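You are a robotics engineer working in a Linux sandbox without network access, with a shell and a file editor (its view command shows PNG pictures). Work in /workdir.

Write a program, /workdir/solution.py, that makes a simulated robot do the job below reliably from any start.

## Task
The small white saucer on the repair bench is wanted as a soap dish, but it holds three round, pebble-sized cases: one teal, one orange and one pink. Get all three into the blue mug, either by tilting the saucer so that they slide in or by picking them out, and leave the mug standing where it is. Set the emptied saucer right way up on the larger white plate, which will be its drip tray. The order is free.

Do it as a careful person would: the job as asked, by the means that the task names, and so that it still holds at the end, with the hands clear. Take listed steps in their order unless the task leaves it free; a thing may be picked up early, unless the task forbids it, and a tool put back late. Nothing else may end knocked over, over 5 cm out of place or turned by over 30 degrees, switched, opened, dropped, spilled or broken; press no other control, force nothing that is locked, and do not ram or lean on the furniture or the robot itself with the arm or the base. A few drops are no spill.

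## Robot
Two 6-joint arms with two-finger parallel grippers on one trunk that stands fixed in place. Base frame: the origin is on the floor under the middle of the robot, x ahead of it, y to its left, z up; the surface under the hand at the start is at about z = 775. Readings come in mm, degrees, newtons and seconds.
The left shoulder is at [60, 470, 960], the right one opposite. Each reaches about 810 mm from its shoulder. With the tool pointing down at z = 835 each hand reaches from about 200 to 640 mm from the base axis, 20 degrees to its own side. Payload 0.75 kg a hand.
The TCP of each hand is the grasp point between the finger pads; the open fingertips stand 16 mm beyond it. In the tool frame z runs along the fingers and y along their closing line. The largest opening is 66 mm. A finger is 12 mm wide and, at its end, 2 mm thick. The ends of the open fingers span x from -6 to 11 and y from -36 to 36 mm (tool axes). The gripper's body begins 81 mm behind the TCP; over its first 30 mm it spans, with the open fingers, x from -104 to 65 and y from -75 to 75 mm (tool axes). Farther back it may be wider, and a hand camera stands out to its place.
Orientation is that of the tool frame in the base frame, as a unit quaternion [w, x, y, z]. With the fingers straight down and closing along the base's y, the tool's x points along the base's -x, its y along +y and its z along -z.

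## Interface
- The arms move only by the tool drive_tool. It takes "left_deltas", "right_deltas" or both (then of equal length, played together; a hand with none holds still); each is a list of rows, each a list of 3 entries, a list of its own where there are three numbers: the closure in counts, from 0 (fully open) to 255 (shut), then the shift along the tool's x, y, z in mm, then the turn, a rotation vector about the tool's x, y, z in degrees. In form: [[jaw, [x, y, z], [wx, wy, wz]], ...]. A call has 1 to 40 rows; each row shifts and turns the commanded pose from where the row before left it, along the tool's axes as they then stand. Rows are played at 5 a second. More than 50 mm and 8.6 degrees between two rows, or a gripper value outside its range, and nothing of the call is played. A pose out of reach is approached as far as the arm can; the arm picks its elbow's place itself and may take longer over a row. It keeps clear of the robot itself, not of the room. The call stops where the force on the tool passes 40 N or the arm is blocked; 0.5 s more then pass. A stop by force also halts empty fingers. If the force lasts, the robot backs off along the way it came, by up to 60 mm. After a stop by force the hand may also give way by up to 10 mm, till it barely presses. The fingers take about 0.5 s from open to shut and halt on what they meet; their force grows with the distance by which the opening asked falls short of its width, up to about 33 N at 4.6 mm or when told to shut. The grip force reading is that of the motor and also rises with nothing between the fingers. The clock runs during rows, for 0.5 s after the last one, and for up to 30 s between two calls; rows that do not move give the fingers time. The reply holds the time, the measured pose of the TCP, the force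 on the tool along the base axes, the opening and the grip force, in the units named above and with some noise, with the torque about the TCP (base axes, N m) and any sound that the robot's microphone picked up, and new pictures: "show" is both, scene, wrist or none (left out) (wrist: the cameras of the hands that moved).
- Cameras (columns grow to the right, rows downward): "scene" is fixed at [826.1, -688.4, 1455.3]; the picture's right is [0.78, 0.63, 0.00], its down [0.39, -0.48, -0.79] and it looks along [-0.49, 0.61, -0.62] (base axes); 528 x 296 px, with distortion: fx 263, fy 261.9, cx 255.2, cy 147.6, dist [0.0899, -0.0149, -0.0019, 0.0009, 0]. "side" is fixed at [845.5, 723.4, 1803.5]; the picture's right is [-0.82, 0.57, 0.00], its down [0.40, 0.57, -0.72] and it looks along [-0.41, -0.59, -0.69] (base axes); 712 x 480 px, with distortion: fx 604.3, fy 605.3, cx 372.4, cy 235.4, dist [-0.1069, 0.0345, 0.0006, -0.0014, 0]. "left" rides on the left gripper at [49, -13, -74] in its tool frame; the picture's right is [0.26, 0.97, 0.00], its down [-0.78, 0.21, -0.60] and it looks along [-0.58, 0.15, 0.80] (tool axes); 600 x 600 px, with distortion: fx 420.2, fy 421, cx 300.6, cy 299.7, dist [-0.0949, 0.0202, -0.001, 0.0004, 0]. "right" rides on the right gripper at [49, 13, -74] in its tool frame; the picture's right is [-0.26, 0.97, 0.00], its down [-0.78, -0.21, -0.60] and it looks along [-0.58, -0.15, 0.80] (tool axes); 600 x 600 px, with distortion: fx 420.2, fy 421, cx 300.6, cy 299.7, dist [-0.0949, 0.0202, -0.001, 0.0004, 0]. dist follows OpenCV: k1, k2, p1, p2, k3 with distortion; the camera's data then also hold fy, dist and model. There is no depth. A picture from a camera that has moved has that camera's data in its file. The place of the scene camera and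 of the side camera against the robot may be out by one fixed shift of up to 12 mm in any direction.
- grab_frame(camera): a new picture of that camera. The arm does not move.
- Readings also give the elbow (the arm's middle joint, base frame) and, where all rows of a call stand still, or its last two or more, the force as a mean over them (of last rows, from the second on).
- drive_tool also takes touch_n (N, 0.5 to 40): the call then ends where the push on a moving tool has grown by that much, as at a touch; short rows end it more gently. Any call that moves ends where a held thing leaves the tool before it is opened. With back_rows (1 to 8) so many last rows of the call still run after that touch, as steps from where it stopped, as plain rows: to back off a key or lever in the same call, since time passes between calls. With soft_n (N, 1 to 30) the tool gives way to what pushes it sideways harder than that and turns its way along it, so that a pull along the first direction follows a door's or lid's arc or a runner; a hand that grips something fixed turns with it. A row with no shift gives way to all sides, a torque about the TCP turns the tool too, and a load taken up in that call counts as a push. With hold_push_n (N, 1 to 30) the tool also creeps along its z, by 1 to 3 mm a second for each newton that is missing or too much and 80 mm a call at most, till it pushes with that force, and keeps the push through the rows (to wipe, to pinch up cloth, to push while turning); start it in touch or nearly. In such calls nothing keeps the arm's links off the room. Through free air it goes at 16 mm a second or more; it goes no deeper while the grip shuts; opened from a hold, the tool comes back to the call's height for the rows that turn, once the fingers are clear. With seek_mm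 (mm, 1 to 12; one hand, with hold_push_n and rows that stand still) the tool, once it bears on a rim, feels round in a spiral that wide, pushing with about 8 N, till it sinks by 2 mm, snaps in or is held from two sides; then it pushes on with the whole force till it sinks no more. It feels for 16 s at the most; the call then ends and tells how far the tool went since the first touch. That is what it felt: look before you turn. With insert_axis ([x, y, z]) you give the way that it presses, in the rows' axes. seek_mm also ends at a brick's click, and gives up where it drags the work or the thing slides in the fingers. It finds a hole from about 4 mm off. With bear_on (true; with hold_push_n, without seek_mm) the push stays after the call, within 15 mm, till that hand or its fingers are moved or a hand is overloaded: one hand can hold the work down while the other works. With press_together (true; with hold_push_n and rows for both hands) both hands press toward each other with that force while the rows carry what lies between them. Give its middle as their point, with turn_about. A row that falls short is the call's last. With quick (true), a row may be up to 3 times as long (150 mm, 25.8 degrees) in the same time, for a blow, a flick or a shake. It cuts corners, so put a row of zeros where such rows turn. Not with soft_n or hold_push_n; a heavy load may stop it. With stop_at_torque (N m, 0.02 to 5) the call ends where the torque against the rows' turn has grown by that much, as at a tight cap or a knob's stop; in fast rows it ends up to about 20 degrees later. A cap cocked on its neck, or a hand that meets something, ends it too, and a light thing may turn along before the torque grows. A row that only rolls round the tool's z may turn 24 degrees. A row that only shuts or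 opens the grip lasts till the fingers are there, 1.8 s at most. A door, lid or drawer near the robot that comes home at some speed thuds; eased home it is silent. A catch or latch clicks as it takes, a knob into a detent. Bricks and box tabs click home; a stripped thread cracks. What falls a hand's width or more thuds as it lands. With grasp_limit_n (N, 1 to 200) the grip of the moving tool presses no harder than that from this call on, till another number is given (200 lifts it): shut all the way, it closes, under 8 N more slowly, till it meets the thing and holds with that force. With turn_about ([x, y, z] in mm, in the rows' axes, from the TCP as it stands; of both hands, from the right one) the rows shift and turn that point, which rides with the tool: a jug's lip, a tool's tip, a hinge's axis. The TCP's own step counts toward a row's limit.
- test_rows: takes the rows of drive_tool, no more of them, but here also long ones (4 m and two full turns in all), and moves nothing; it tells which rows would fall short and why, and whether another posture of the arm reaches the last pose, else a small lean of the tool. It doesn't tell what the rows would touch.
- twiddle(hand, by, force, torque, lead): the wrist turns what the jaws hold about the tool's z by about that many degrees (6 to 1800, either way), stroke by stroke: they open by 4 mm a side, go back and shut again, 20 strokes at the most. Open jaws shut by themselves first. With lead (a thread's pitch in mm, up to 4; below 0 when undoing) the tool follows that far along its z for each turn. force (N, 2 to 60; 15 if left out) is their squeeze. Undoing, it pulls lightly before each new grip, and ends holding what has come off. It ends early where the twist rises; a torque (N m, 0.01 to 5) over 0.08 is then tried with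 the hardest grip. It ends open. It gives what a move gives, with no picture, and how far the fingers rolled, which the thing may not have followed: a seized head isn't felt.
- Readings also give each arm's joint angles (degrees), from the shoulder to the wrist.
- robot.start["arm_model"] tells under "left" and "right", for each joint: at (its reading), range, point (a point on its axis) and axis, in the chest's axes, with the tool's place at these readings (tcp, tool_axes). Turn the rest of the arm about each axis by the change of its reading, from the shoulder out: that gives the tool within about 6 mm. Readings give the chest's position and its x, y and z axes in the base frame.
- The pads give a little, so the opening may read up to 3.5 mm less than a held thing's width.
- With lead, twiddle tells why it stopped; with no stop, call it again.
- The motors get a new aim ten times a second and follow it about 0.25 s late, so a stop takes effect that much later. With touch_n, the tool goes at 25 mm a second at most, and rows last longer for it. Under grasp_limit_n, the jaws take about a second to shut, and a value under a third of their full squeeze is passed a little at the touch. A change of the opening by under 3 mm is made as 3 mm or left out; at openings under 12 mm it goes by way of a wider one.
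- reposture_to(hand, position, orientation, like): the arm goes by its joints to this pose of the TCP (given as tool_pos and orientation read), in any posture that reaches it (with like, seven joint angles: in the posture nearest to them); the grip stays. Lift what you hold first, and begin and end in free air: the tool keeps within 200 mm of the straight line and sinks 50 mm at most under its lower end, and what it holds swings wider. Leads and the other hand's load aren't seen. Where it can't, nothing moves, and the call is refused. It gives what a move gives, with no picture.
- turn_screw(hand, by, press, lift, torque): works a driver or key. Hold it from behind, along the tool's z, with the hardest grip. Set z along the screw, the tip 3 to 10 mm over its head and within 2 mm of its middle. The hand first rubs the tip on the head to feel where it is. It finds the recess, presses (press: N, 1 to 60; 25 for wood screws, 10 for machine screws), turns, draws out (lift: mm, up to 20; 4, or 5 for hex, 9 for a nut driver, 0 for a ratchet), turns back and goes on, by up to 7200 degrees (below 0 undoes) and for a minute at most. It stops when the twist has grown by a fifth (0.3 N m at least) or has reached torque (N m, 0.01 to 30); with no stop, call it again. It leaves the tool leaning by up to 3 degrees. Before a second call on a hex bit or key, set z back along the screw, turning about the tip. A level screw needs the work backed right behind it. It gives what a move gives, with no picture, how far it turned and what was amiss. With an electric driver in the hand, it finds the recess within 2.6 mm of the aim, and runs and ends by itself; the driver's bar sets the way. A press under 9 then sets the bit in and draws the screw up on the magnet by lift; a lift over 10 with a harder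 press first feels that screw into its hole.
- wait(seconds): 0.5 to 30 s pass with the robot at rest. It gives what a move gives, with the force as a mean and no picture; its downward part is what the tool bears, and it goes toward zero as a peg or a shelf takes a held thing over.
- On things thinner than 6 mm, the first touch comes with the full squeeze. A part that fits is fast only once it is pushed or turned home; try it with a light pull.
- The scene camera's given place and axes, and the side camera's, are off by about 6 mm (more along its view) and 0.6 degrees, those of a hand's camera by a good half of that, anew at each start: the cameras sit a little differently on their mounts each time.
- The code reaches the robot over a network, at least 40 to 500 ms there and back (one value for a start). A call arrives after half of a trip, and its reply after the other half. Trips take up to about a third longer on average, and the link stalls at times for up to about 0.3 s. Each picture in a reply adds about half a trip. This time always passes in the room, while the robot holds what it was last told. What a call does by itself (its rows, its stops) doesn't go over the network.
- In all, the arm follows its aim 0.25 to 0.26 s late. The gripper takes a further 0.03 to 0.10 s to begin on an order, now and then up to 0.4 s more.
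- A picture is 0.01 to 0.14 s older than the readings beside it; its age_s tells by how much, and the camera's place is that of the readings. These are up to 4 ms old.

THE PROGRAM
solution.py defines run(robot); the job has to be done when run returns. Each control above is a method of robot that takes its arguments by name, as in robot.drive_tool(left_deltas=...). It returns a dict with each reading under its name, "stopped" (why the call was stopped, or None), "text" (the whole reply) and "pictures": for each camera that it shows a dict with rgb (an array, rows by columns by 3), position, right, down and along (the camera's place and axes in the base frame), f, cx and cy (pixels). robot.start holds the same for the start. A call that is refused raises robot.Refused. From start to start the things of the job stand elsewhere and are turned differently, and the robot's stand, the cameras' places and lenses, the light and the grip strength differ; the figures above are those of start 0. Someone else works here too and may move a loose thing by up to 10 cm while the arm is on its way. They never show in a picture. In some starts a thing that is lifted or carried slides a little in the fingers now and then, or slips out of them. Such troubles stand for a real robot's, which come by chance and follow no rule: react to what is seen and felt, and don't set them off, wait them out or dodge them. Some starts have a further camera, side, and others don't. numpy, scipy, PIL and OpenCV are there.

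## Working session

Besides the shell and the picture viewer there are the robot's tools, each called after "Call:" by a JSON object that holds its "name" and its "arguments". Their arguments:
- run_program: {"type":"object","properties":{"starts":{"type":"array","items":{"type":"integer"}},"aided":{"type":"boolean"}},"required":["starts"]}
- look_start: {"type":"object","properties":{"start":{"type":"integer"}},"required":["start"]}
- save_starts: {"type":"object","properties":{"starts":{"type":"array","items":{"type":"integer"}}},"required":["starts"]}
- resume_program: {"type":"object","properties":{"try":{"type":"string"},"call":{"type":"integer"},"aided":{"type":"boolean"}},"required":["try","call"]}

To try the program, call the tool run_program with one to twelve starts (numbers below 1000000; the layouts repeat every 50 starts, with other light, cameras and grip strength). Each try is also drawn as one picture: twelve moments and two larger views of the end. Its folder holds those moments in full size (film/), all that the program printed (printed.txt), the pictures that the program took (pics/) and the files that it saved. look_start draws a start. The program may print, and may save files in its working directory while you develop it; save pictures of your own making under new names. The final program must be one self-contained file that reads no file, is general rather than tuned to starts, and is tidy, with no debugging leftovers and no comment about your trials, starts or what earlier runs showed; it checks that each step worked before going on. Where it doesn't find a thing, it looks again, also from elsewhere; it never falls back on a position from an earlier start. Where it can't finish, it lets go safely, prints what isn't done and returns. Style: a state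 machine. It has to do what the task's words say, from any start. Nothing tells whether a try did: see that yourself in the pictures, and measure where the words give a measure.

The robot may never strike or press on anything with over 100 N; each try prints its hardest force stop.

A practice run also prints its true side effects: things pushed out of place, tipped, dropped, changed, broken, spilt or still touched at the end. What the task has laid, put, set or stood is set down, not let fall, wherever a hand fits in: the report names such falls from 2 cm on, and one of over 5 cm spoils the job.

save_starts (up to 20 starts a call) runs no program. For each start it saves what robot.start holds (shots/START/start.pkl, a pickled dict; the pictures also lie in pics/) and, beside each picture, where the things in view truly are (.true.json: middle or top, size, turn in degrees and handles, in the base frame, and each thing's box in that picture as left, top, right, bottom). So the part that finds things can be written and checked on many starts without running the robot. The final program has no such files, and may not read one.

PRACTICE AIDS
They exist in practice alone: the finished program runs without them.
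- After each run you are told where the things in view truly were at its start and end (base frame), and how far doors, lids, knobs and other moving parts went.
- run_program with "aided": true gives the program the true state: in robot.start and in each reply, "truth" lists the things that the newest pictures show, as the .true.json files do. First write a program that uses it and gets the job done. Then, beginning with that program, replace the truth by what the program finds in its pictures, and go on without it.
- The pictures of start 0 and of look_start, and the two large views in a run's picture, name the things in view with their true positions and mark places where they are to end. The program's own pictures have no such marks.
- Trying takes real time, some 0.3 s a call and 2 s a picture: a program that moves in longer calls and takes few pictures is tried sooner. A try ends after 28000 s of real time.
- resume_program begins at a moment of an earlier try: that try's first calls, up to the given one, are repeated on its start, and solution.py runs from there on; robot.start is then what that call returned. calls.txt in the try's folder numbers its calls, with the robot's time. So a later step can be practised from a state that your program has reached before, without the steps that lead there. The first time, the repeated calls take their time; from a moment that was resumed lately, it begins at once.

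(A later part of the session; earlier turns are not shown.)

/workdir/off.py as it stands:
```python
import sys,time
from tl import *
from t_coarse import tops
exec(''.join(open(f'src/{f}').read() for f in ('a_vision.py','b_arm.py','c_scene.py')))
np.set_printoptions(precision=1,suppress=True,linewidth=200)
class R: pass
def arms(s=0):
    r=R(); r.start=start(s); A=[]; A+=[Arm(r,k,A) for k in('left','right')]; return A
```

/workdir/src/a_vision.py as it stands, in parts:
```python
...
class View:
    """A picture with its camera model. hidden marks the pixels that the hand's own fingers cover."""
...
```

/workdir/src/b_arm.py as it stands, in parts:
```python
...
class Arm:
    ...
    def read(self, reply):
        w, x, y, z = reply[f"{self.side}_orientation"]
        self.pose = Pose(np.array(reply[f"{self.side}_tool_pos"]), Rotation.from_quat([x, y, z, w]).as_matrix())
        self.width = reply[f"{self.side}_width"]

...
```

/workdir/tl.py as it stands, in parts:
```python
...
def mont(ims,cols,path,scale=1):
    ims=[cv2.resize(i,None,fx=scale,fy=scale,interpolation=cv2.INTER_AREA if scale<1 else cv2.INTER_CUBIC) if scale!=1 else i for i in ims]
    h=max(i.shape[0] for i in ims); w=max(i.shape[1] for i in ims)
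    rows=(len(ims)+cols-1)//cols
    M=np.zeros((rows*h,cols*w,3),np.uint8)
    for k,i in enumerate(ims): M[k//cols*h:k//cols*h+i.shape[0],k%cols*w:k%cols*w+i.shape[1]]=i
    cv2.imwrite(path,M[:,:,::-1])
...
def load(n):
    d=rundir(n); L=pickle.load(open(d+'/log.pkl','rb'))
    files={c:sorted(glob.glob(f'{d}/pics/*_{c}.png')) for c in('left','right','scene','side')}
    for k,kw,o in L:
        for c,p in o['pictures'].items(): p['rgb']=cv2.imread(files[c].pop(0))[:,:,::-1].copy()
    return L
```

View /workdir/v/a.png

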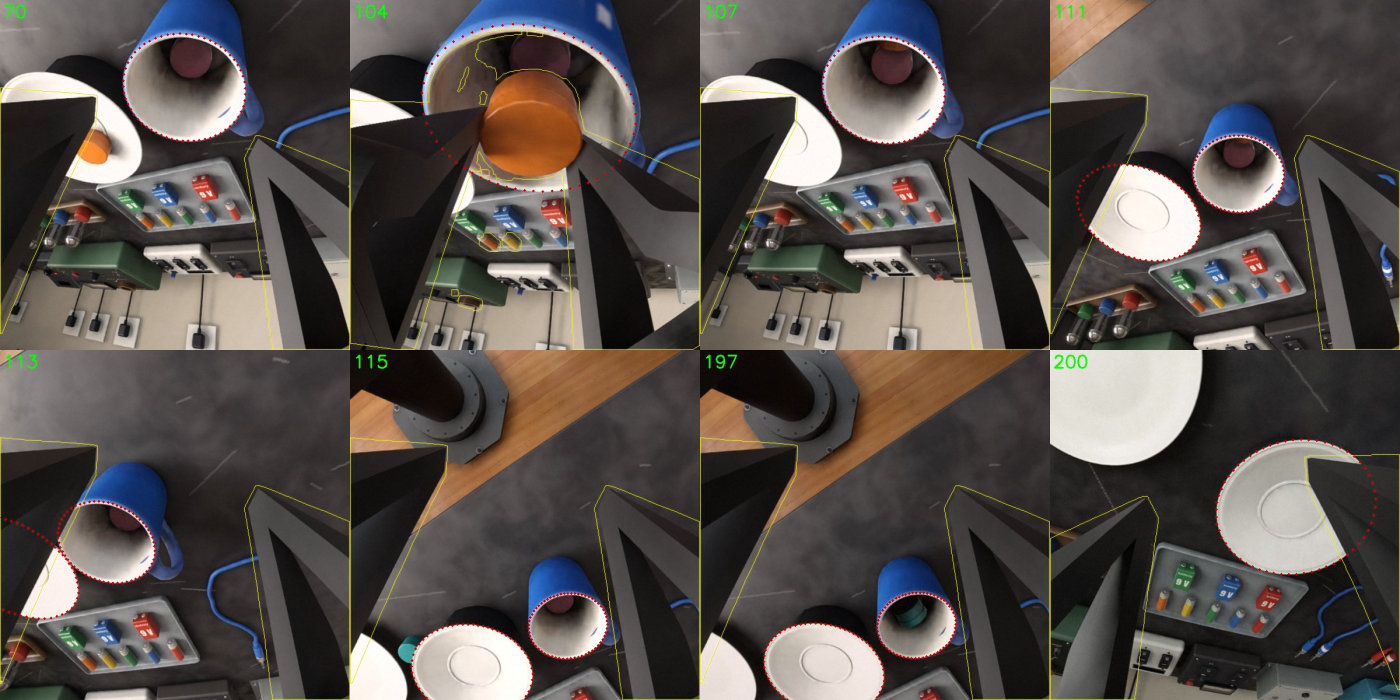

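```bash
cd /workdir && sed -n '1,62p' runs/015_start60/printed.txt | cut -c1-150 | grep -v "^      ->" | tail -25; ls runs/015_start60/pics | head -40; sed -n '1,22p;86,140p' runs/015_start77/printed.txt | cut -c1-150 | grep -v "^      ->"
```

```text
   [13] t=36.8 l n=2 p [473.2 107.4 952.5] q [41 35 59  0 77  0] F [ 18 -14   0] w 33.9 22.4  PIC
      mug [476.1 110.4 879.5] tilt [-1.   3.5] m 0.99 s 0.76 sd [0.3 0.2 0.9 0.8 0.7] 0.0s
   [14] t=38.5 l n=4 p [473.9 114.  917.8] q [40 35 66  0 70 -1] F [ 13 -12   1] w 33.9 22.4  
   [15] t=39.5 l n=2 p [473.7 114.3 917.3] q [40 35 66  0 70 -1] F [ 13 -12   2] w 33.9 21.8  PIC
      mug [479.  112.2 878.2] tilt [-0.8 -0.3] m 0.97 s 0.60 sd [0.3 0.2 0.7 1.1 0.8] 0.1s
   [16] t=41.9 l n=7 p [480.9 108.5 904. ] q [40 36 67  0 66 -1] F [ 0 -3  6] w 33.9 22.8  
   [17] t=43.3 l n=4 p [481.1 108.7 886.5] q [40 37 68  0 64 -1] F [ 2 -2  6] w 33.9 21.9  
      left over [-1.4  1.5  0. ]
   [18] t=44.4 l n=2 p [481.  108.8 886.1] q [40 37 68  0 64 -1] F [ 2 -1  5] w 33.9 22.2  PIC
      mug [478.1 111.6 875.5] tilt [ 0.3 -0.7] m 0.92 s 0.72 sd [0.2 0.1 0.4 0.3 0.4] 0.1s
   [19] t=46.3 l n=5 p [481.  109.2 884.3] q [40 37 68  1 64 -1] F [-10   7   2] w 41.0 0.1  
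   [20] t=48.0 l n=5 p [468.3 121.5 949.5] q [40 33 64  1 76 -1] F [ 1 -2 -8] w 41.0 0.0  
   [21] t=49.3 l n=2 p [468.7 121.5 950.2] q [40 32 64  1 76 -1] F [ 7 -7 -4] w 65.9 0.0  PIC
      mug [479.2 112.6 879.3] tilt [0.4 0.7] m 1.00 s 1.00 sd [0.4 0.2 0.9 0.5 0.5] 0.0s
STATE inspect in mug []
   [22] t=51.7 l n=8 p [346.4  41.  951.6] q [57 28 72 -1 72  5] F [ 13 -19   1] w 65.9 0.1  
   [23] t=52.8 l n=2 p [346.2  41.1 951.7] q [57 27 72 -1 72  5] F [ 13 -18   1] w 65.9 0.0  PIC
      saucer [488.2 -59.1 849.1] tilt [-0.1 -1.5] m 0.99 s 0.95 sd [1.1 0.9 1.2 0.3 0.3] 0.1s
      teal [487.1 -80.3 850.9] tilt [ 0.9 -1.7] m 1.00 s 0.86 sd [1.5 1.3 1.4 2.1 1.8] 0.1s
      orange [505.2 -45.9 850.7] tilt [ 0.1 -1.9] m 1.00 s 1.00 sd [1.7 1.1 1.4 1.8 1.9] 0.1s
      pink NOT FOUND 0.0s
   [24] t=55.3 l n=7 p [415.8 137.9 979.7] q [43 28 66  0 88  3] F [-2  0 -6] w 65.9 0.0  
   [25] t=56.4 l n=2 p [416.  137.9 980.2] q [43 28 66  0 88  3] F [ 0  0 -6] w 65.9 0.0  PIC
      saucer [491.5 -64.4 844.3] tilt [-0.1 -0.6] m 1.00 s 0.48 sd [4.5 4.7 5.8 1.  1. ] 0.0s
      mug [474.9 114.4 882.9] tilt [0.6 1.5] m 1.00 s 1.00 sd [0.8 0.4 1.5 0.6 0.6] 0.0s
000_left.json
000_left.png
000_right.json
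000_right.png
000_scene.json
000_scene.png
000_side.json
000_side.png
001_side.json
001_side.png
005_left.json
005_left.png
008_left.json
008_left.png
010_left.json
010_left.png
018_left.json
018_left.png
020_left.json
020_left.png
024_left.json
024_left.png
028_left.json
028_left.png
030_left.json
030_left.png
033_left.json
033_left.png
035_left.json
035_left.png
038_left.json
038_left.png
040_left.json
040_left.png
043_left.json
043_left.png
047_right.json
047_right.png
049_right.json
049_right.png
STATE survey in mug []
      plate [ 487.8 -207.3  795.8] tilt [ 0.3 -0.7] m 0.79 s 1.00 sd [1.3 2.1 1.9 0.6 0.5] 0.3s
      saucer [523.9  25.5 840.4] tilt [-0.4  0.2] m 1.00 s 1.00 sd [1.2 1.5 1.9 0.6 0.6] 0.4s
      mug [573.1 188.9 871. ] tilt [-0.4  0.9] m 1.00 s 1.00 sd [1.1 1.  2.  1.1 1.1] 0.2s
STATE inspect in mug []
   [2] t=5.9 r n=14 p [ 304.1 -404.8 1078.1] q [ 14 -20 107   1  94   0] F [11  4  6] w 66.0 0.1  
   [3] t=8.3 l n=9 p [397.8  97.3 950. ] q [48 23 79  0 67  4] F [0 0 6] w 66.0 0.1  
   [4] t=9.3 l n=2 p [397.8  97.4 949.7] q [48 23 79  0 67  4] F [-1  0  5] w 66.0 0.0  PIC
      saucer [530.7  18.1 850.8] tilt [ 0.8 -3.4] m 0.99 s 1.00 sd [1.  0.6 1.  0.2 0.3] 0.0s
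      orange [545.3  28.2 849.3] tilt [-1.4 -0.8] m 1.00 s 0.77 sd [1.6 0.9 1.4 1.7 2.3] 0.0s
      pink NOT FOUND 0.3s
      teal [524.6  -5.1 849.4] tilt [ 0.8 -1. ] m 0.77 s 0.92 sd [1.5 1.2 1.4 2.3 2. ] 0.4s
   [5] t=13.1 l n=8 p [505.3 203.7 990.6] q [31 35 52  0 94  2] F [-22  12  -8] w 66.0 0.0  
   [6] t=14.1 l n=2 p [505.5 203.7 990.6] q [31 35 52  0 94  2] F [-20  12  -6] w 66.0 0.1  PIC
      mug [573.1 184.1 880.7] tilt [ 1.  -0.6] m 0.97 s 1.00 sd [0.9 0.3 1.7 0.6 0.6] 0.0s
      pink NOT FOUND 0.0s
   [7] t=17.4 l n=6 p [466.8 147.2 956.2] q [38 35 58  0 88  3] F [12 -9  4] w 66.0 0.0  
   [8] t=18.4 l n=2 p [466.7 147.2 956.1] q [38 35 58  0 88  3] F [11 -8  4] w 66.0 0.1  PIC
      saucer [527.3  19.9 842.9] tilt [-0.8 -0.4] m 1.00 s 0.60 sd [1.8 1.3 2.7 0.6 0.8] 0.1s
STATE deposit in mug ['pink']
STATE put_aside in mug ['pink']
   [36] t=78.7 r n=14 p [401.7 -41.6 830.8] q [ 59  33  95 -44  30  73] F [2 2 6] w 34.3 28.0  
   [37] t=81.8 r n=17 p [401.2 -41.3 800. ] q [ 59  37  95 -50  27  79] F [ 0 -2 -1] w 34.3 27.7 stopped in row 13 (right hand): the force on the tool
   TEXT ["right joints allow a turn about the tool's z of: [90.0, -250.0]", "stopped in row 13 (right hand): the force on the tool changed by as much 
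   [38] t=83.4 r n=5 p [401.  -41.5 799.9] q [ 59  37  95 -50  27  79] F [2 2 0] w 48.4 0.1  
   [39] t=85.0 r n=5 p [388.3 -48.5 808.6] q [ 60  34  98 -48  28  78] F [  8  13 -10] w 48.4 0.0  
   [40] t=86.7 r n=5 p [385.2 -53.  848.7] q [ 60  29  98 -41  33  70] F [  0  -1 -10] w 48.4 0.1  
STATE inspect in mug ['pink']
   [41] t=91.3 r n=20 p [ 302.8 -406.1 1078.7] q [ 14 -20 107   1  93  -1] F [11  4  6] w 48.4 0.1  
   [42] t=94.7 l n=14 p [377.6 120.4 963.5] q [48 18 85 -1 68  6] F [-10  13  -2] w 66.0 0.0  
   [43] t=95.7 l n=2 p [377.8 120.1 963.6] q [48 18 85 -1 68  6] F [-9 10 -1] w 66.0 0.1  PIC
      saucer [522.5  14.4 844.9] tilt [-1.4  1.3] m 0.98 s 1.00 sd [1.1 0.8 1.2 0.3 0.3] 0.0s
      orange NOT FOUND 0.5s
      teal [519.2  -8.5 850.7] tilt [-1.4 -0.6] m 1.00 s 1.00 sd [1.5 1.3 1.4 1.8 2. ] 0.1s
   [44] t=99.8 l n=14 p [ 305.8  403.1 1078.7] q [ 15 -19 106   0  94   0] F [12 -5  4] w 66.0 0.0  
   [45] t=103.6 r n=16 p [365.7 -66.6 954.3] q [ 53  40  50   0 100   2] F [-15 -22  -6] w 66.0 0.1  
   [46] t=104.6 r n=2 p [365.7 -66.5 954.3] q [ 53  40  50   0 100   2] F [-15 -21  -4] w 66.0 0.1  PIC
      saucer [528.3  25.7 840.1] tilt [-2.   2.1] m 1.00 s 1.00 sd [1.1 0.7 1.3 0.2 0.3] 0.1s
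      mug [565.6 183.  888.3] tilt [ 1.  -0.9] m 1.00 s 0.79 sd [3.5 4.  2.2 0.5 0.6] 0.0s
      orange [400.2 -40.5 794. ] tilt [ 2.6 -4. ] m 1.00 s 1.00 sd [1.1 0.8 3.2 1.8 2.1] 0.1s
      PLAN orange left 0.83 room 1.0 posture [-56.3 578.7 794.   -0.  -10.    0. ] 0.6s
STATE pick in mug ['pink']
   [47] t=113.3 r n=16 p [ 302.3 -406.1 1078.4] q [ 14 -20 107   1  93   0] F [12  5  4] w 66.0 0.1  
   [48] t=118.1 l n=20 p [395.6 -26.5 899.4] q [56 49 44  0 77  0] F [ 4 -3  6] w 48.0 0.1  
   [49] t=119.1 l n=2 p [395.4 -26.4 898.9] q [56 49 44  0 77  0] F [ 2 -2  5] w 48.0 0.1  PIC
      plate [ 487.9 -212.6  797.2] tilt [ 0.4 -1.9] m 1.00 s 0.66 sd [2.2 2.  2.  0.4 0.4] 0.0s
      orange [387.1 -47.6 791.8] tilt [-3.5 -2.4] m 0.97 s 1.00 sd [0.4 1.  2.1 1.9 1.1] 0.1s
   [50] t=121.2 l n=6 p [390.2 -42.3 831.3] q [57 55 45 -1 70  1] F [0 0 4] w 48.0 0.1  
   [51] t=122.1 l n=2 p [390.1 -42.3 830.9] q [57 55 45 -1 70  1] F [0 0 5] w 48.0 0.0  PIC
      plate [ 483.8 -214.6  796.5] tilt [ 0.2 -0.1] m 1.00 s 0.72 sd [1.8 1.6 1.1 0.3 0.2] 0.0s
      orange [ 399.4 -105.1  793. ] tilt [-2.2  0.1] m 1.00 s 0.65 sd [0.8 1.3 1.8 2.8 1.9] 0.1s
Setback: the orange case is not where it was
STATE recover in mug ['pink']
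   [52] t=124.2 l n=6 p [383.7 -33.7 837.7] q [58 54 46 -1 73  1] F [ 12 -18  -6] w 48.0 0.1  
   [53] t=125.8 l n=5 p [383.4 -34.6 879.6] q [58 53 39 -1 81  1] F [ 5 -6 -7] w 48.0 0.0  
STATE survey in mug ['pink']
      plate [ 487.7 -207.3  795.8] tilt [ 0.4 -0.7] m 0.80 s 1.00 sd [1.3 2.1 1.9 0.6 0.5] 0.3s
      saucer [522.4  23.7 840.4] tilt [-1.9  1.5] m 1.00 s 1.00 sd [1.2 1.5 1.9 0.6 0.6] 0.6s
      mug [573.1 188.9 871. ] tilt [-0.3  0.9] m 1.00 s 1.00 sd [1.1 1.  2.  1.1 1.1] 12.3s
STATE inspect in mug ['pink']
   [55] t=127.9 l n=7 p [398.8  96.5 924.5] q [48 27 78 -1 67  4] F [ 14 -16  -1] w 66.0 0.1  
   [56] t=129.6 l n=2 p [398.8  96.7 924.7] q [48 27 78 -1 67  4] F [ 12 -14  -1] w 66.0 0.0  PIC
      saucer [522.9  15.2 843.5] tilt [-1.   1.4] m 1.00 s 1.00 sd [0.8 0.6 0.8 0.2 0.2] 0.1s
      orange NOT FOUND 0.4s
      teal [519.6  -9.1 849.6] tilt [-1.1 -1.5] m 1.00 s 1.00 sd [1.5 1.2 1.3 1.5 1.6] 0.0s
   [57] t=134.1 l n=15 p [ 304.5  402.7 1077.7] q [ 16 -19 107   0  94   0] F [11 -5  5] w 66.0 0.0  
   [58] t=138.1 r n=16 p [347.3 -76.6 949.9] q [54 35 60  0 95  2] F [-13 -20  -6] w 66.0 0.1  
   [59] t=139.8 r n=2 p [347.3 -76.4 950.1] q [54 35 60  0 95  2] F [-12 -16  -4] w 66.0 0.0  PIC
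```

```bash
cd /workdir && python3 - <<'E'
import cv2,glob,json
from tl import mont
f=[ 'runs/015_start60/pics/033_left.png','runs/015_start60/pics/038_left.png']+sorted(glob.glob('runs/015_start77/pics/*_left.png'))[1:3]
ims=[cv2.imread(x)[:,:,::-1] for x in f]; mont(ims,4,'v/a.png',0.6); print(f)
E
```

```text
['runs/015_start60/pics/033_left.png', 'runs/015_start60/pics/038_left.png', 'runs/015_start77/pics/005_left.png', 'runs/015_start77/pics/008_left.png']
```

View /workdir/v/a.png

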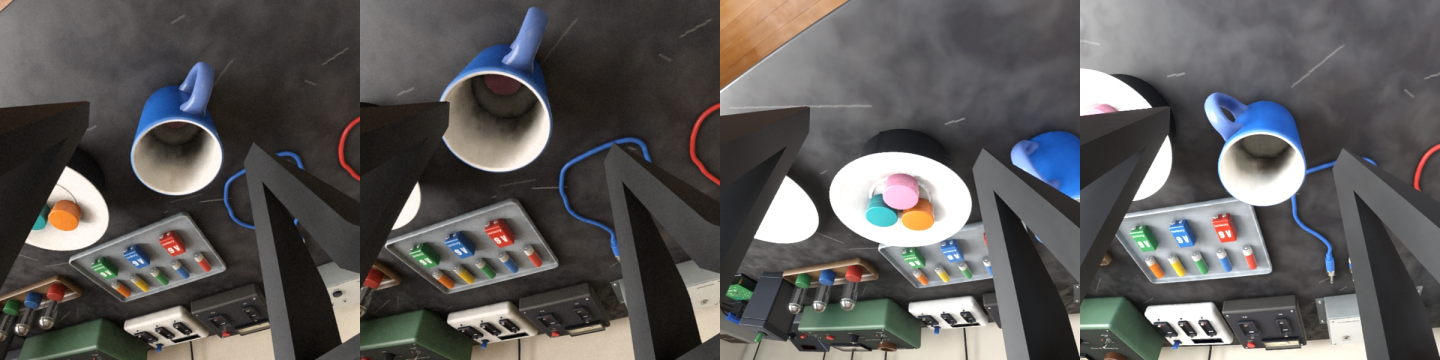

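```bash
cd /workdir && cat > t_col.py <<'E'
exec(open('off.py').read())
import json
def V(f):
    j=json.load(open(f[:-4]+'.json')); j['rgb']=cv2.imread(f)[:,:,::-1]; return View(j)
print(open('runs/015_start77/pics/005_left.json').read())
v=V('runs/015_start77/pics/005_left.png')
for y in range(285,355,6): print(y,[ (int(v.hsv[y,x,0]),round(float(v.hsv[y,x,1]),2),round(float(v.hsv[y,x,2]),2)) for x in range(278,335,12)])
v=V('runs/015_start60/pics/038_left.png')
for y in range(118,165,6): print(y,[ (int(v.hsv[y,x,0]),round(float(v.hsv[y,x,1]),2),round(float(v.hsv[y,x,2]),2)) for x in range(200,275,12)])
E
python3 t_col.py
```

```text
{"position": [345.3, 130.8, 1014.2], "right": [0.4845, 0.8731, -0.054], "down": [0.6182, -0.298, 0.7273], "along": [0.6189, -0.3858, -0.6842], "f": 420.2, "cx": 300.6, "cy": 299.7, "fy": 421.0, "dist": [-0.0949, 0.0202, -0.001, 0.0004, 0], "model": "radial", "age_s": 0.041}
285 [(356, 0.0, 1.0), (10, 0.01, 1.0), (24, 0.01, 1.0), (5, 0.0, 1.0), (60, 0.0, 1.0)]
291 [(13, 0.06, 0.96), (340, 0.29, 0.83), (337, 0.34, 0.71), (345, 0.15, 0.73), (58, 0.02, 0.97)]
297 [(342, 0.05, 0.99), (339, 0.32, 0.96), (340, 0.33, 0.84), (339, 0.34, 0.71), (348, 0.15, 0.6)]
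303 [(328, 0.15, 0.99), (338, 0.3, 0.99), (341, 0.32, 0.89), (340, 0.31, 0.82), (343, 0.33, 0.65)]
309 [(323, 0.15, 0.99), (318, 0.16, 0.99), (327, 0.21, 0.99), (339, 0.31, 0.91), (343, 0.32, 0.76)]
315 [(311, 0.03, 1.0), (316, 0.17, 1.0), (319, 0.18, 1.0), (324, 0.2, 1.0), (344, 0.31, 0.83)]
321 [(313, 0.16, 1.0), (319, 0.17, 1.0), (320, 0.18, 1.0), (324, 0.2, 1.0), (339, 0.31, 0.93)]
327 [(316, 0.15, 1.0), (319, 0.17, 1.0), (323, 0.19, 0.99), (325, 0.2, 0.99), (330, 0.23, 1.0)]
333 [(314, 0.15, 1.0), (320, 0.18, 1.0), (325, 0.2, 1.0), (326, 0.21, 1.0), (329, 0.24, 1.0)]
339 [(314, 0.14, 0.88), (322, 0.19, 1.0), (327, 0.21, 1.0), (327, 0.21, 1.0), (345, 0.28, 0.93)]
345 [(191, 0.53, 0.43), (325, 0.18, 0.98), (329, 0.23, 1.0), (333, 0.24, 1.0), (22, 0.82, 0.58)]
351 [(181, 0.65, 0.84), (185, 0.51, 0.3), (15, 0.32, 0.3), (25, 0.77, 0.83), (30, 0.65, 0.95)]
118 [(215, 0.39, 0.86), (216, 0.21, 0.91), (216, 0.23, 0.9), (216, 0.46, 0.74), (216, 0.59, 0.66), (221, 0.68, 0.45), (224, 0.68, 0.26)]
124 [(56, 0.06, 0.54), (5, 0.26, 0.24), (7, 0.21, 0.26), (353, 0.02, 0.66), (211, 0.1, 0.96), (216, 0.55, 0.67), (220, 0.68, 0.38)]
130 [(30, 0.24, 0.12), (353, 0.43, 0.21), (352, 0.41, 0.22), (354, 0.42, 0.23), (353, 0.37, 0.23), (205, 0.04, 0.96), (217, 0.59, 0.6)]
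136 [(36, 0.27, 0.14), (350, 0.44, 0.25), (352, 0.43, 0.26), (353, 0.42, 0.25), (351, 0.41, 0.23), (348, 0.38, 0.26), (212, 0.07, 0.97)]
142 [(35, 0.22, 0.15), (351, 0.36, 0.23), (357, 0.42, 0.26), (353, 0.4, 0.25), (354, 0.4, 0.24), (349, 0.38, 0.27), (33, 0.2, 0.13)]
148 [(40, 0.21, 0.17), (17, 0.24, 0.14), (349, 0.45, 0.25), (353, 0.4, 0.24), (349, 0.41, 0.25), (353, 0.35, 0.26), (37, 0.18, 0.17)]
154 [(40, 0.16, 0.17), (49, 0.15, 0.16), (8, 0.32, 0.18), (356, 0.39, 0.23), (356, 0.38, 0.23), (28, 0.18, 0.15), (47, 0.12, 0.21)]
160 [(40, 0.18, 0.18), (44, 0.15, 0.18), (34, 0.23, 0.15), (32, 0.28, 0.13), (34, 0.19, 0.12), (37, 0.2, 0.17), (42, 0.14, 0.21)]
```

```bash
cd /workdir && sed -n '58,104p' runs/015_start74/printed.txt | cut -c1-150 | grep -v "^      ->"; echo; sed -n '70,110p' runs/015_start57/printed.txt | cut -c1-150 | grep -v "^      ->" | grep -v TEXT; echo;  sed -n '72,100p' runs/015_start78/printed.txt | cut -c1-150 | grep -v "^      ->" | grep -v TEXT
```

```text
      PLAN orange right 0.3 room 1.0 posture [ 43.2 565.2 850.9   0.  -10.   -0. ] 0.4s
STATE pick in mug ['pink']
   [25] t=60.7 l n=18 p [ 303.3  405.1 1077.7] q [ 14 -20 107   1  93   0] F [11 -4  4] w 65.8 0.0  
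   [26] t=64.8 r n=16 p [484.7 -72.2 955.9] q [43 43 45  0 82  0] F [-24 -23  -7] w 48.0 0.1  
   [27] t=66.1 r n=2 p [484.8 -72.  956.1] q [43 43 45  0 82  0] F [-22 -21  -7] w 48.0 0.0  PIC
      saucer [478.4 -74.1 841.7] tilt [ 0.7 -0.4] m 1.00 s 0.56 sd [1.2 0.7 0.7 1.  1.5] 0.0s
      orange [497.5 -62.4 846. ] tilt [ 2.9 -4.1] m 0.98 s 0.88 sd [0.6 0.4 1.3 1.7 1.8] 0.1s
   [28] t=69.7 r n=6 p [494.5 -62.7 893.7] q [43 47 48  0 74  0] F [-2 -1  6] w 48.0 0.0  
   [29] t=71.0 r n=2 p [494.5 -62.8 893.3] q [43 47 48  0 74  0] F [-3 -2  4] w 48.0 0.1  PIC
      saucer [479.5 -74.8 842.2] tilt [-0.2 -0. ] m 1.00 s 0.42 sd [1.3 0.9 0.4 0.8 1.2] 0.1s
      orange [500.5 -61.3 845. ] tilt [ 1.5 -2.6] m 0.96 s 0.88 sd [0.7 0.4 1.  1.5 1.9] 0.1s
   [30] t=75.7 r n=9 p [501.6 -60.9 845.3] q [43 52 49  0 69  0] F [-16 -14   2] w 48.0 0.0  
      left over [0.6 1.  4.3]
   [31] t=77.8 r n=5 p [502.7 -60.5 844.7] q [43 52 48  0 70  0] F [-22 -20   0] w 33.7 33.1  
   [32] t=80.5 r n=9 p [498.1 -65.5 914.7] q [43 52 36  0 86 -1] F [ -3  -1 -10] w 33.7 32.7  
STATE deposit in mug ['pink']
STATE put_aside in mug ['pink']
   [33] t=82.6 r n=14 p [490.2 -59.6 921. ] q [44 50 38  0 85 -1] F [-22 -21  -7] w 33.7 32.8 stopped in row 4 (right hand): the force on the tool pas
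   TEXT ["right joints allow a turn about the tool's z of: [170.0, -170.0]", 'stops so far: 1, the hardest at 40 N', 'stopped in row 4 (right hand): t
Setback: the right arm was stopped (stopped in row 4 (right hand): the force on the tool passed its limit at 40 N (the readings are from after the sto
STATE recover in mug ['pink']
STATE survey in mug ['pink']
      plate NOT FOUND 0.2s
      saucer [487.8 -74.7 840.4] tilt [-0.8  0.6] m 0.76 s 1.00 sd [0.7 1.1 2.  1.3 1.1] 0.4s
      mug [484.2 217.1 870.6] tilt [-1.1  2.4] m 1.00 s 1.00 sd [0.7 0.4 2.  2.1 2.1] 0.3s
      plate [ 426.3 -307.3  795.2] tilt [-0.   0.4] m 1.00 s 1.00 sd [1.2 0.9 2.  1.7 1.7] 0.2s
STATE deposit in mug ['pink']
STATE put_aside in mug ['pink']
   [36] t=86.9 r n=13 p [465.7 -42.5 927. ] q [46 49 39  0 85  0] F [-24 -26  -7] w 33.6 32.9 stopped in row 4 (right hand): the force on the tool pas
   TEXT ["right joints allow a turn about the tool's z of: [170.0, -170.0]", 'stops so far: 2, the hardest at 40 N', 'stopped in row 4 (right hand): t
Setback: the right arm was stopped (stopped in row 4 (right hand): the force on the tool passed its limit at 40 N (the readings are from after the sto
STATE recover in mug ['pink']
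STATE survey in mug ['pink']
      plate [ 432.1 -327.5  795. ] tilt [-0.4  1.5] m 0.74 s 1.00 sd [0.9 1.7 2.  0.8 0.8] 0.3s
      saucer [488.  -74.6 840.3] tilt [-0.7  0.5] m 0.79 s 1.00 sd [0.7 1.1 2.  1.  1.2] 0.5s
      mug [484.1 217.2 870.6] tilt [-1.1  2.4] m 1.00 s 1.00 sd [0.7 0.4 2.  2.1 2.1] 0.2s
STATE deposit in mug ['pink']
STATE put_aside in mug ['pink']
   [38] t=92.2 r n=12 p [376.6  22.4 827.8] q [58 48 60 -1 61  4] F [4 6 5] w 33.6 32.7  
   [39] t=96.1 r n=15 p [377.3  23.7 793.5] q [58 51 61 -1 57  4] F [-6 -9  0] w 33.6 33.0 stopped in row 15 (right hand): the force on the tool chang
   TEXT ["right joints allow a turn about the tool's z of: [170.0, -180.0]", 'stops so far: 2, the hardest at 40 N', "stopped in row 15 (right hand): 
   [40] t=98.6 r n=5 p [376.9  24.  793.7] q [58 51 61 -1 57  4] F [-5 -7 -1] w 47.6 0.1  
   [41] t=100.4 r n=5 p [374.7  19.1 803. ] q [58 50 61 -1 59  4] F [15 24 -6] w 47.6 0.1  
   [42] t=102.4 r n=5 p [372.2  15.6 842.3] q [58 47 60 -1 65  4] F [ -2  -3 -10] w 47.6 0.1  
STATE inspect in mug ['pink']

   [29] t=68.1 r n=8 p [549.3  -1.4 851.8] q [44 56 44  0 50  1] F [-22 -22   0] w 48.0 0.1  
      left over [-0.7 -1.4  0.5]
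   [30] t=69.9 r n=5 p [549.6  -1.4 851.8] q [44 56 43 -1 50  1] F [-21 -22   1] w 34.2 20.0  
   [31] t=72.0 r n=8 p [541.8  -7.9 919.1] q [44 52 38  0 62  1] F [25 25  0] w 34.2 20.3  
STATE deposit in mug ['pink']
STATE put_aside in mug ['pink']
   [32] t=75.9 r n=14 p [414.6  80.  829.5] q [ 62  55  50 -22  52  47] F [-2 -3  4] w 34.2 20.4  
   [33] t=77.0 r n=16 p [414.   78.3 825.1] q [ 62  56  50 -22  52  47] F [ 0  0 -3] w 34.2 20.4 stopped in row 2 (right hand): the force on the tool 
   [34] t=77.9 r n=15 p [413.6  77.4 824.6] q [ 62  56  50 -22  52  47] F [ -6 -10  -1] w 34.2 19.9 stopped in row 2 (right hand): the force on the to
   [35] t=79.0 r n=14 p [413.8  78.  825. ] q [ 62  56  50 -22  52  47] F [1 0 1] w 34.2 19.7 stopped in row 3 (right hand): the force on the tool cha
   [36] t=80.7 r n=5 p [413.6  77.4 825.1] q [ 62  56  50 -22  52  47] F [ -9 -16  -1] w 48.3 0.2  
   [37] t=82.3 r n=5 p [402.9  69.9 828.1] q [ 63  53  54 -23  52  47] F [14 26 -6] w 48.3 0.1  
   [38] t=83.9 r n=5 p [402.   68.3 870.2] q [ 63  50  51 -21  58  45] F [ 2  3 -9] w 48.3 0.1  
STATE inspect in mug ['pink']
   [39] t=89.1 r n=23 p [ 305.2 -406.8 1080.3] q [ 14 -20 106   1  94  -1] F [13  5  4] w 48.3 0.2  
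   [40] t=92.8 l n=16 p [404.3  68.3 941.4] q [50 30 70 -1 71  4] F [-11  14  -2] w 66.0 0.0  
   [41] t=93.8 l n=2 p [404.4  68.  941.6] q [50 30 70 -1 71  4] F [-11  14  -1] w 66.0 0.1  PIC
      saucer [527.2 -24.1 842.7] tilt [0.1 0. ] m 0.99 s 1.00 sd [0.9 0.7 1.  0.2 0.3] 0.1s
      teal [527.1 -45.8 847.5] tilt [-0.2 -0.9] m 1.00 s 1.00 sd [1.4 1.2 1.4 1.6 1.7] 0.1s
      orange [418.1  69.5 791.5] tilt [-2.9 -3. ] m 1.00 s 1.00 sd [0.9 0.5 2.7 1.1 1.6] 0.1s
      PLAN orange left 0.8 room 0.8 posture [-48.2 537.3 791.5   0.   -0.    0. ] 0.9s
STATE pick in mug ['pink']
   [42] t=97.0 l n=6 p [422.4  66.6 898.3] q [48 42 57 -1 81  0] F [ 2 -5  5] w 48.0 0.0  
   [43] t=98.0 l n=2 p [422.4  66.8 897.9] q [48 42 57 -1 81  0] F [ 1 -4  6] w 48.0 0.1  PIC
      saucer [527.3 -23.1 842.6] tilt [0.3 0. ] m 1.00 s 0.84 sd [0.7 0.6 0.7 0.2 0.2] 0.0s
      orange [418.5  70.4 790.2] tilt [-6.4 -2.1] m 1.00 s 1.00 sd [0.4 0.3 2.1 1.1 0.9] 0.1s
   [44] t=100.0 l n=6 p [424.4  66.9 832. ] q [48 46 62 -1 72  0] F [ 2 -4  6] w 48.0 0.1  
   [45] t=101.0 l n=2 p [424.4  67.1 831.6] q [48 46 62 -1 72  0] F [ 2 -4  5] w 48.0 0.0  PIC
      saucer [526.7 -23.1 842.2] tilt [-0.1  0.3] m 1.00 s 0.51 sd [0.9 0.8 0.5 0.2 0.3] 0.0s
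      orange NOT FOUND 0.0s
Setback: the orange case is not where it was
STATE recover in mug ['pink']
   [46] t=102.9 l n=6 p [420.   71.8 840.5] q [48 46 60 -1 76  0] F [-3  2 -7] w 48.0 0.0  
   [47] t=104.5 l n=5 p [421.9  69.5 884.8] q [48 44 55 -1 83  0] F [-2  1 -8] w 48.0 0.1  
STATE survey in mug ['pink']

   [29] t=68.8 r n=8 p [552.5 -60.6 850.9] q [40 54 46  0 61  0] F [-22 -18   2] w 48.0 0.1  
      left over [-0.1  0.2 -0. ]
   [30] t=70.7 r n=5 p [553.3 -60.2 851. ] q [40 54 46  0 61  0] F [-12  -9   2] w 34.4 29.9  
   [31] t=73.2 r n=8 p [545.7 -66.2 921.6] q [40 51 37  0 74  0] F [13 12 -4] w 34.4 30.1  
STATE deposit in mug ['pink']
STATE put_aside in mug ['pink']
   [32] t=77.0 r n=13 p [414.7 -20.  830.2] q [ 55  41  74 -14  48  42] F [2 3 5] w 34.4 30.1  
   [33] t=78.4 r n=16 p [414.6 -21.6 824.2] q [ 55  42  74 -15  48  42] F [ 1  2 -2] w 34.4 30.1 stopped in row 3 (right hand): the force on the tool 
   [34] t=79.7 r n=14 p [413.9 -22.8 824. ] q [ 56  42  74 -15  48  42] F [-5 -8  0] w 34.4 30.1 stopped in row 3 (right hand): the force on the tool 
   [35] t=81.6 r n=14 p [414.2 -22.6 819.8] q [ 56  42  74 -15  48  42] F [ -8 -11  -2] w 34.4 29.5 stopped in row 5 (right hand): the force on the to
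   [36] t=83.8 r n=5 p [413.7 -22.6 820.3] q [ 56  42  74 -15  49  42] F [-6 -9 -2] w 47.2 0.1  
   [37] t=85.6 r n=5 p [407.4 -24.8 832.1] q [ 56  41  74 -14  51  42] F [13 18 -6] w 47.2 0.0  
   [38] t=87.4 r n=5 p [405.4 -27.  873.7] q [ 56  37  72 -13  57  40] F [ 2  3 -9] w 47.2 0.1  
STATE inspect in mug ['pink']
   [39] t=92.0 r n=19 p [ 305.1 -405.6 1080.1] q [ 14 -20 107   1  93  -1] F [10  3  2] w 47.2 0.1  
   [40] t=96.4 l n=18 p [388.4  27.9 962.6] q [54 34 59 -1 78  5] F [-3  6  1] w 66.0 0.0  
   [41] t=97.6 l n=2 p [388.4  27.8 962.6] q [54 34 58 -1 78  5] F [-7  8 -1] w 66.0 0.0  PIC
      saucer [528.  -73.  846.9] tilt [0.1 0. ] m 0.99 s 1.00 sd [1.1 0.9 1.2 0.3 0.3] 0.0s
      orange [414.9 -21.4 791.9] tilt [-2.1 -0.8] m 1.00 s 1.00 sd [1.2 1.4 3.  3.1 2.8] 0.0s
      teal [527.7 -94.5 852.1] tilt [-0.4 -1.4] m 1.00 s 1.00 sd [1.5 1.3 1.4 1.8 1.9] 0.0s
      PLAN orange left 0.77 room 0.88 posture [-60.1 575.  791.9  18.3  -8.2 -65.9] 0.6s
STATE pick in mug ['pink']
   [42] t=101.9 l n=12 p [383.6 -25.3 894.7] q [ 63  49  47 -19  78  72] F [ 3 -7  5] w 48.0 0.0  
   [43] t=103.1 l n=2 p [383.4 -25.2 894.2] q [ 63  49  47 -19  78  72] F [ 3 -5  6] w 48.0 0.0  PIC
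      saucer [524.5 -72.9 845.5] tilt [-0.2  1.1] m 1.00 s 0.44 sd [9.  1.8 4.9 0.6 1. ] 0.0s
```

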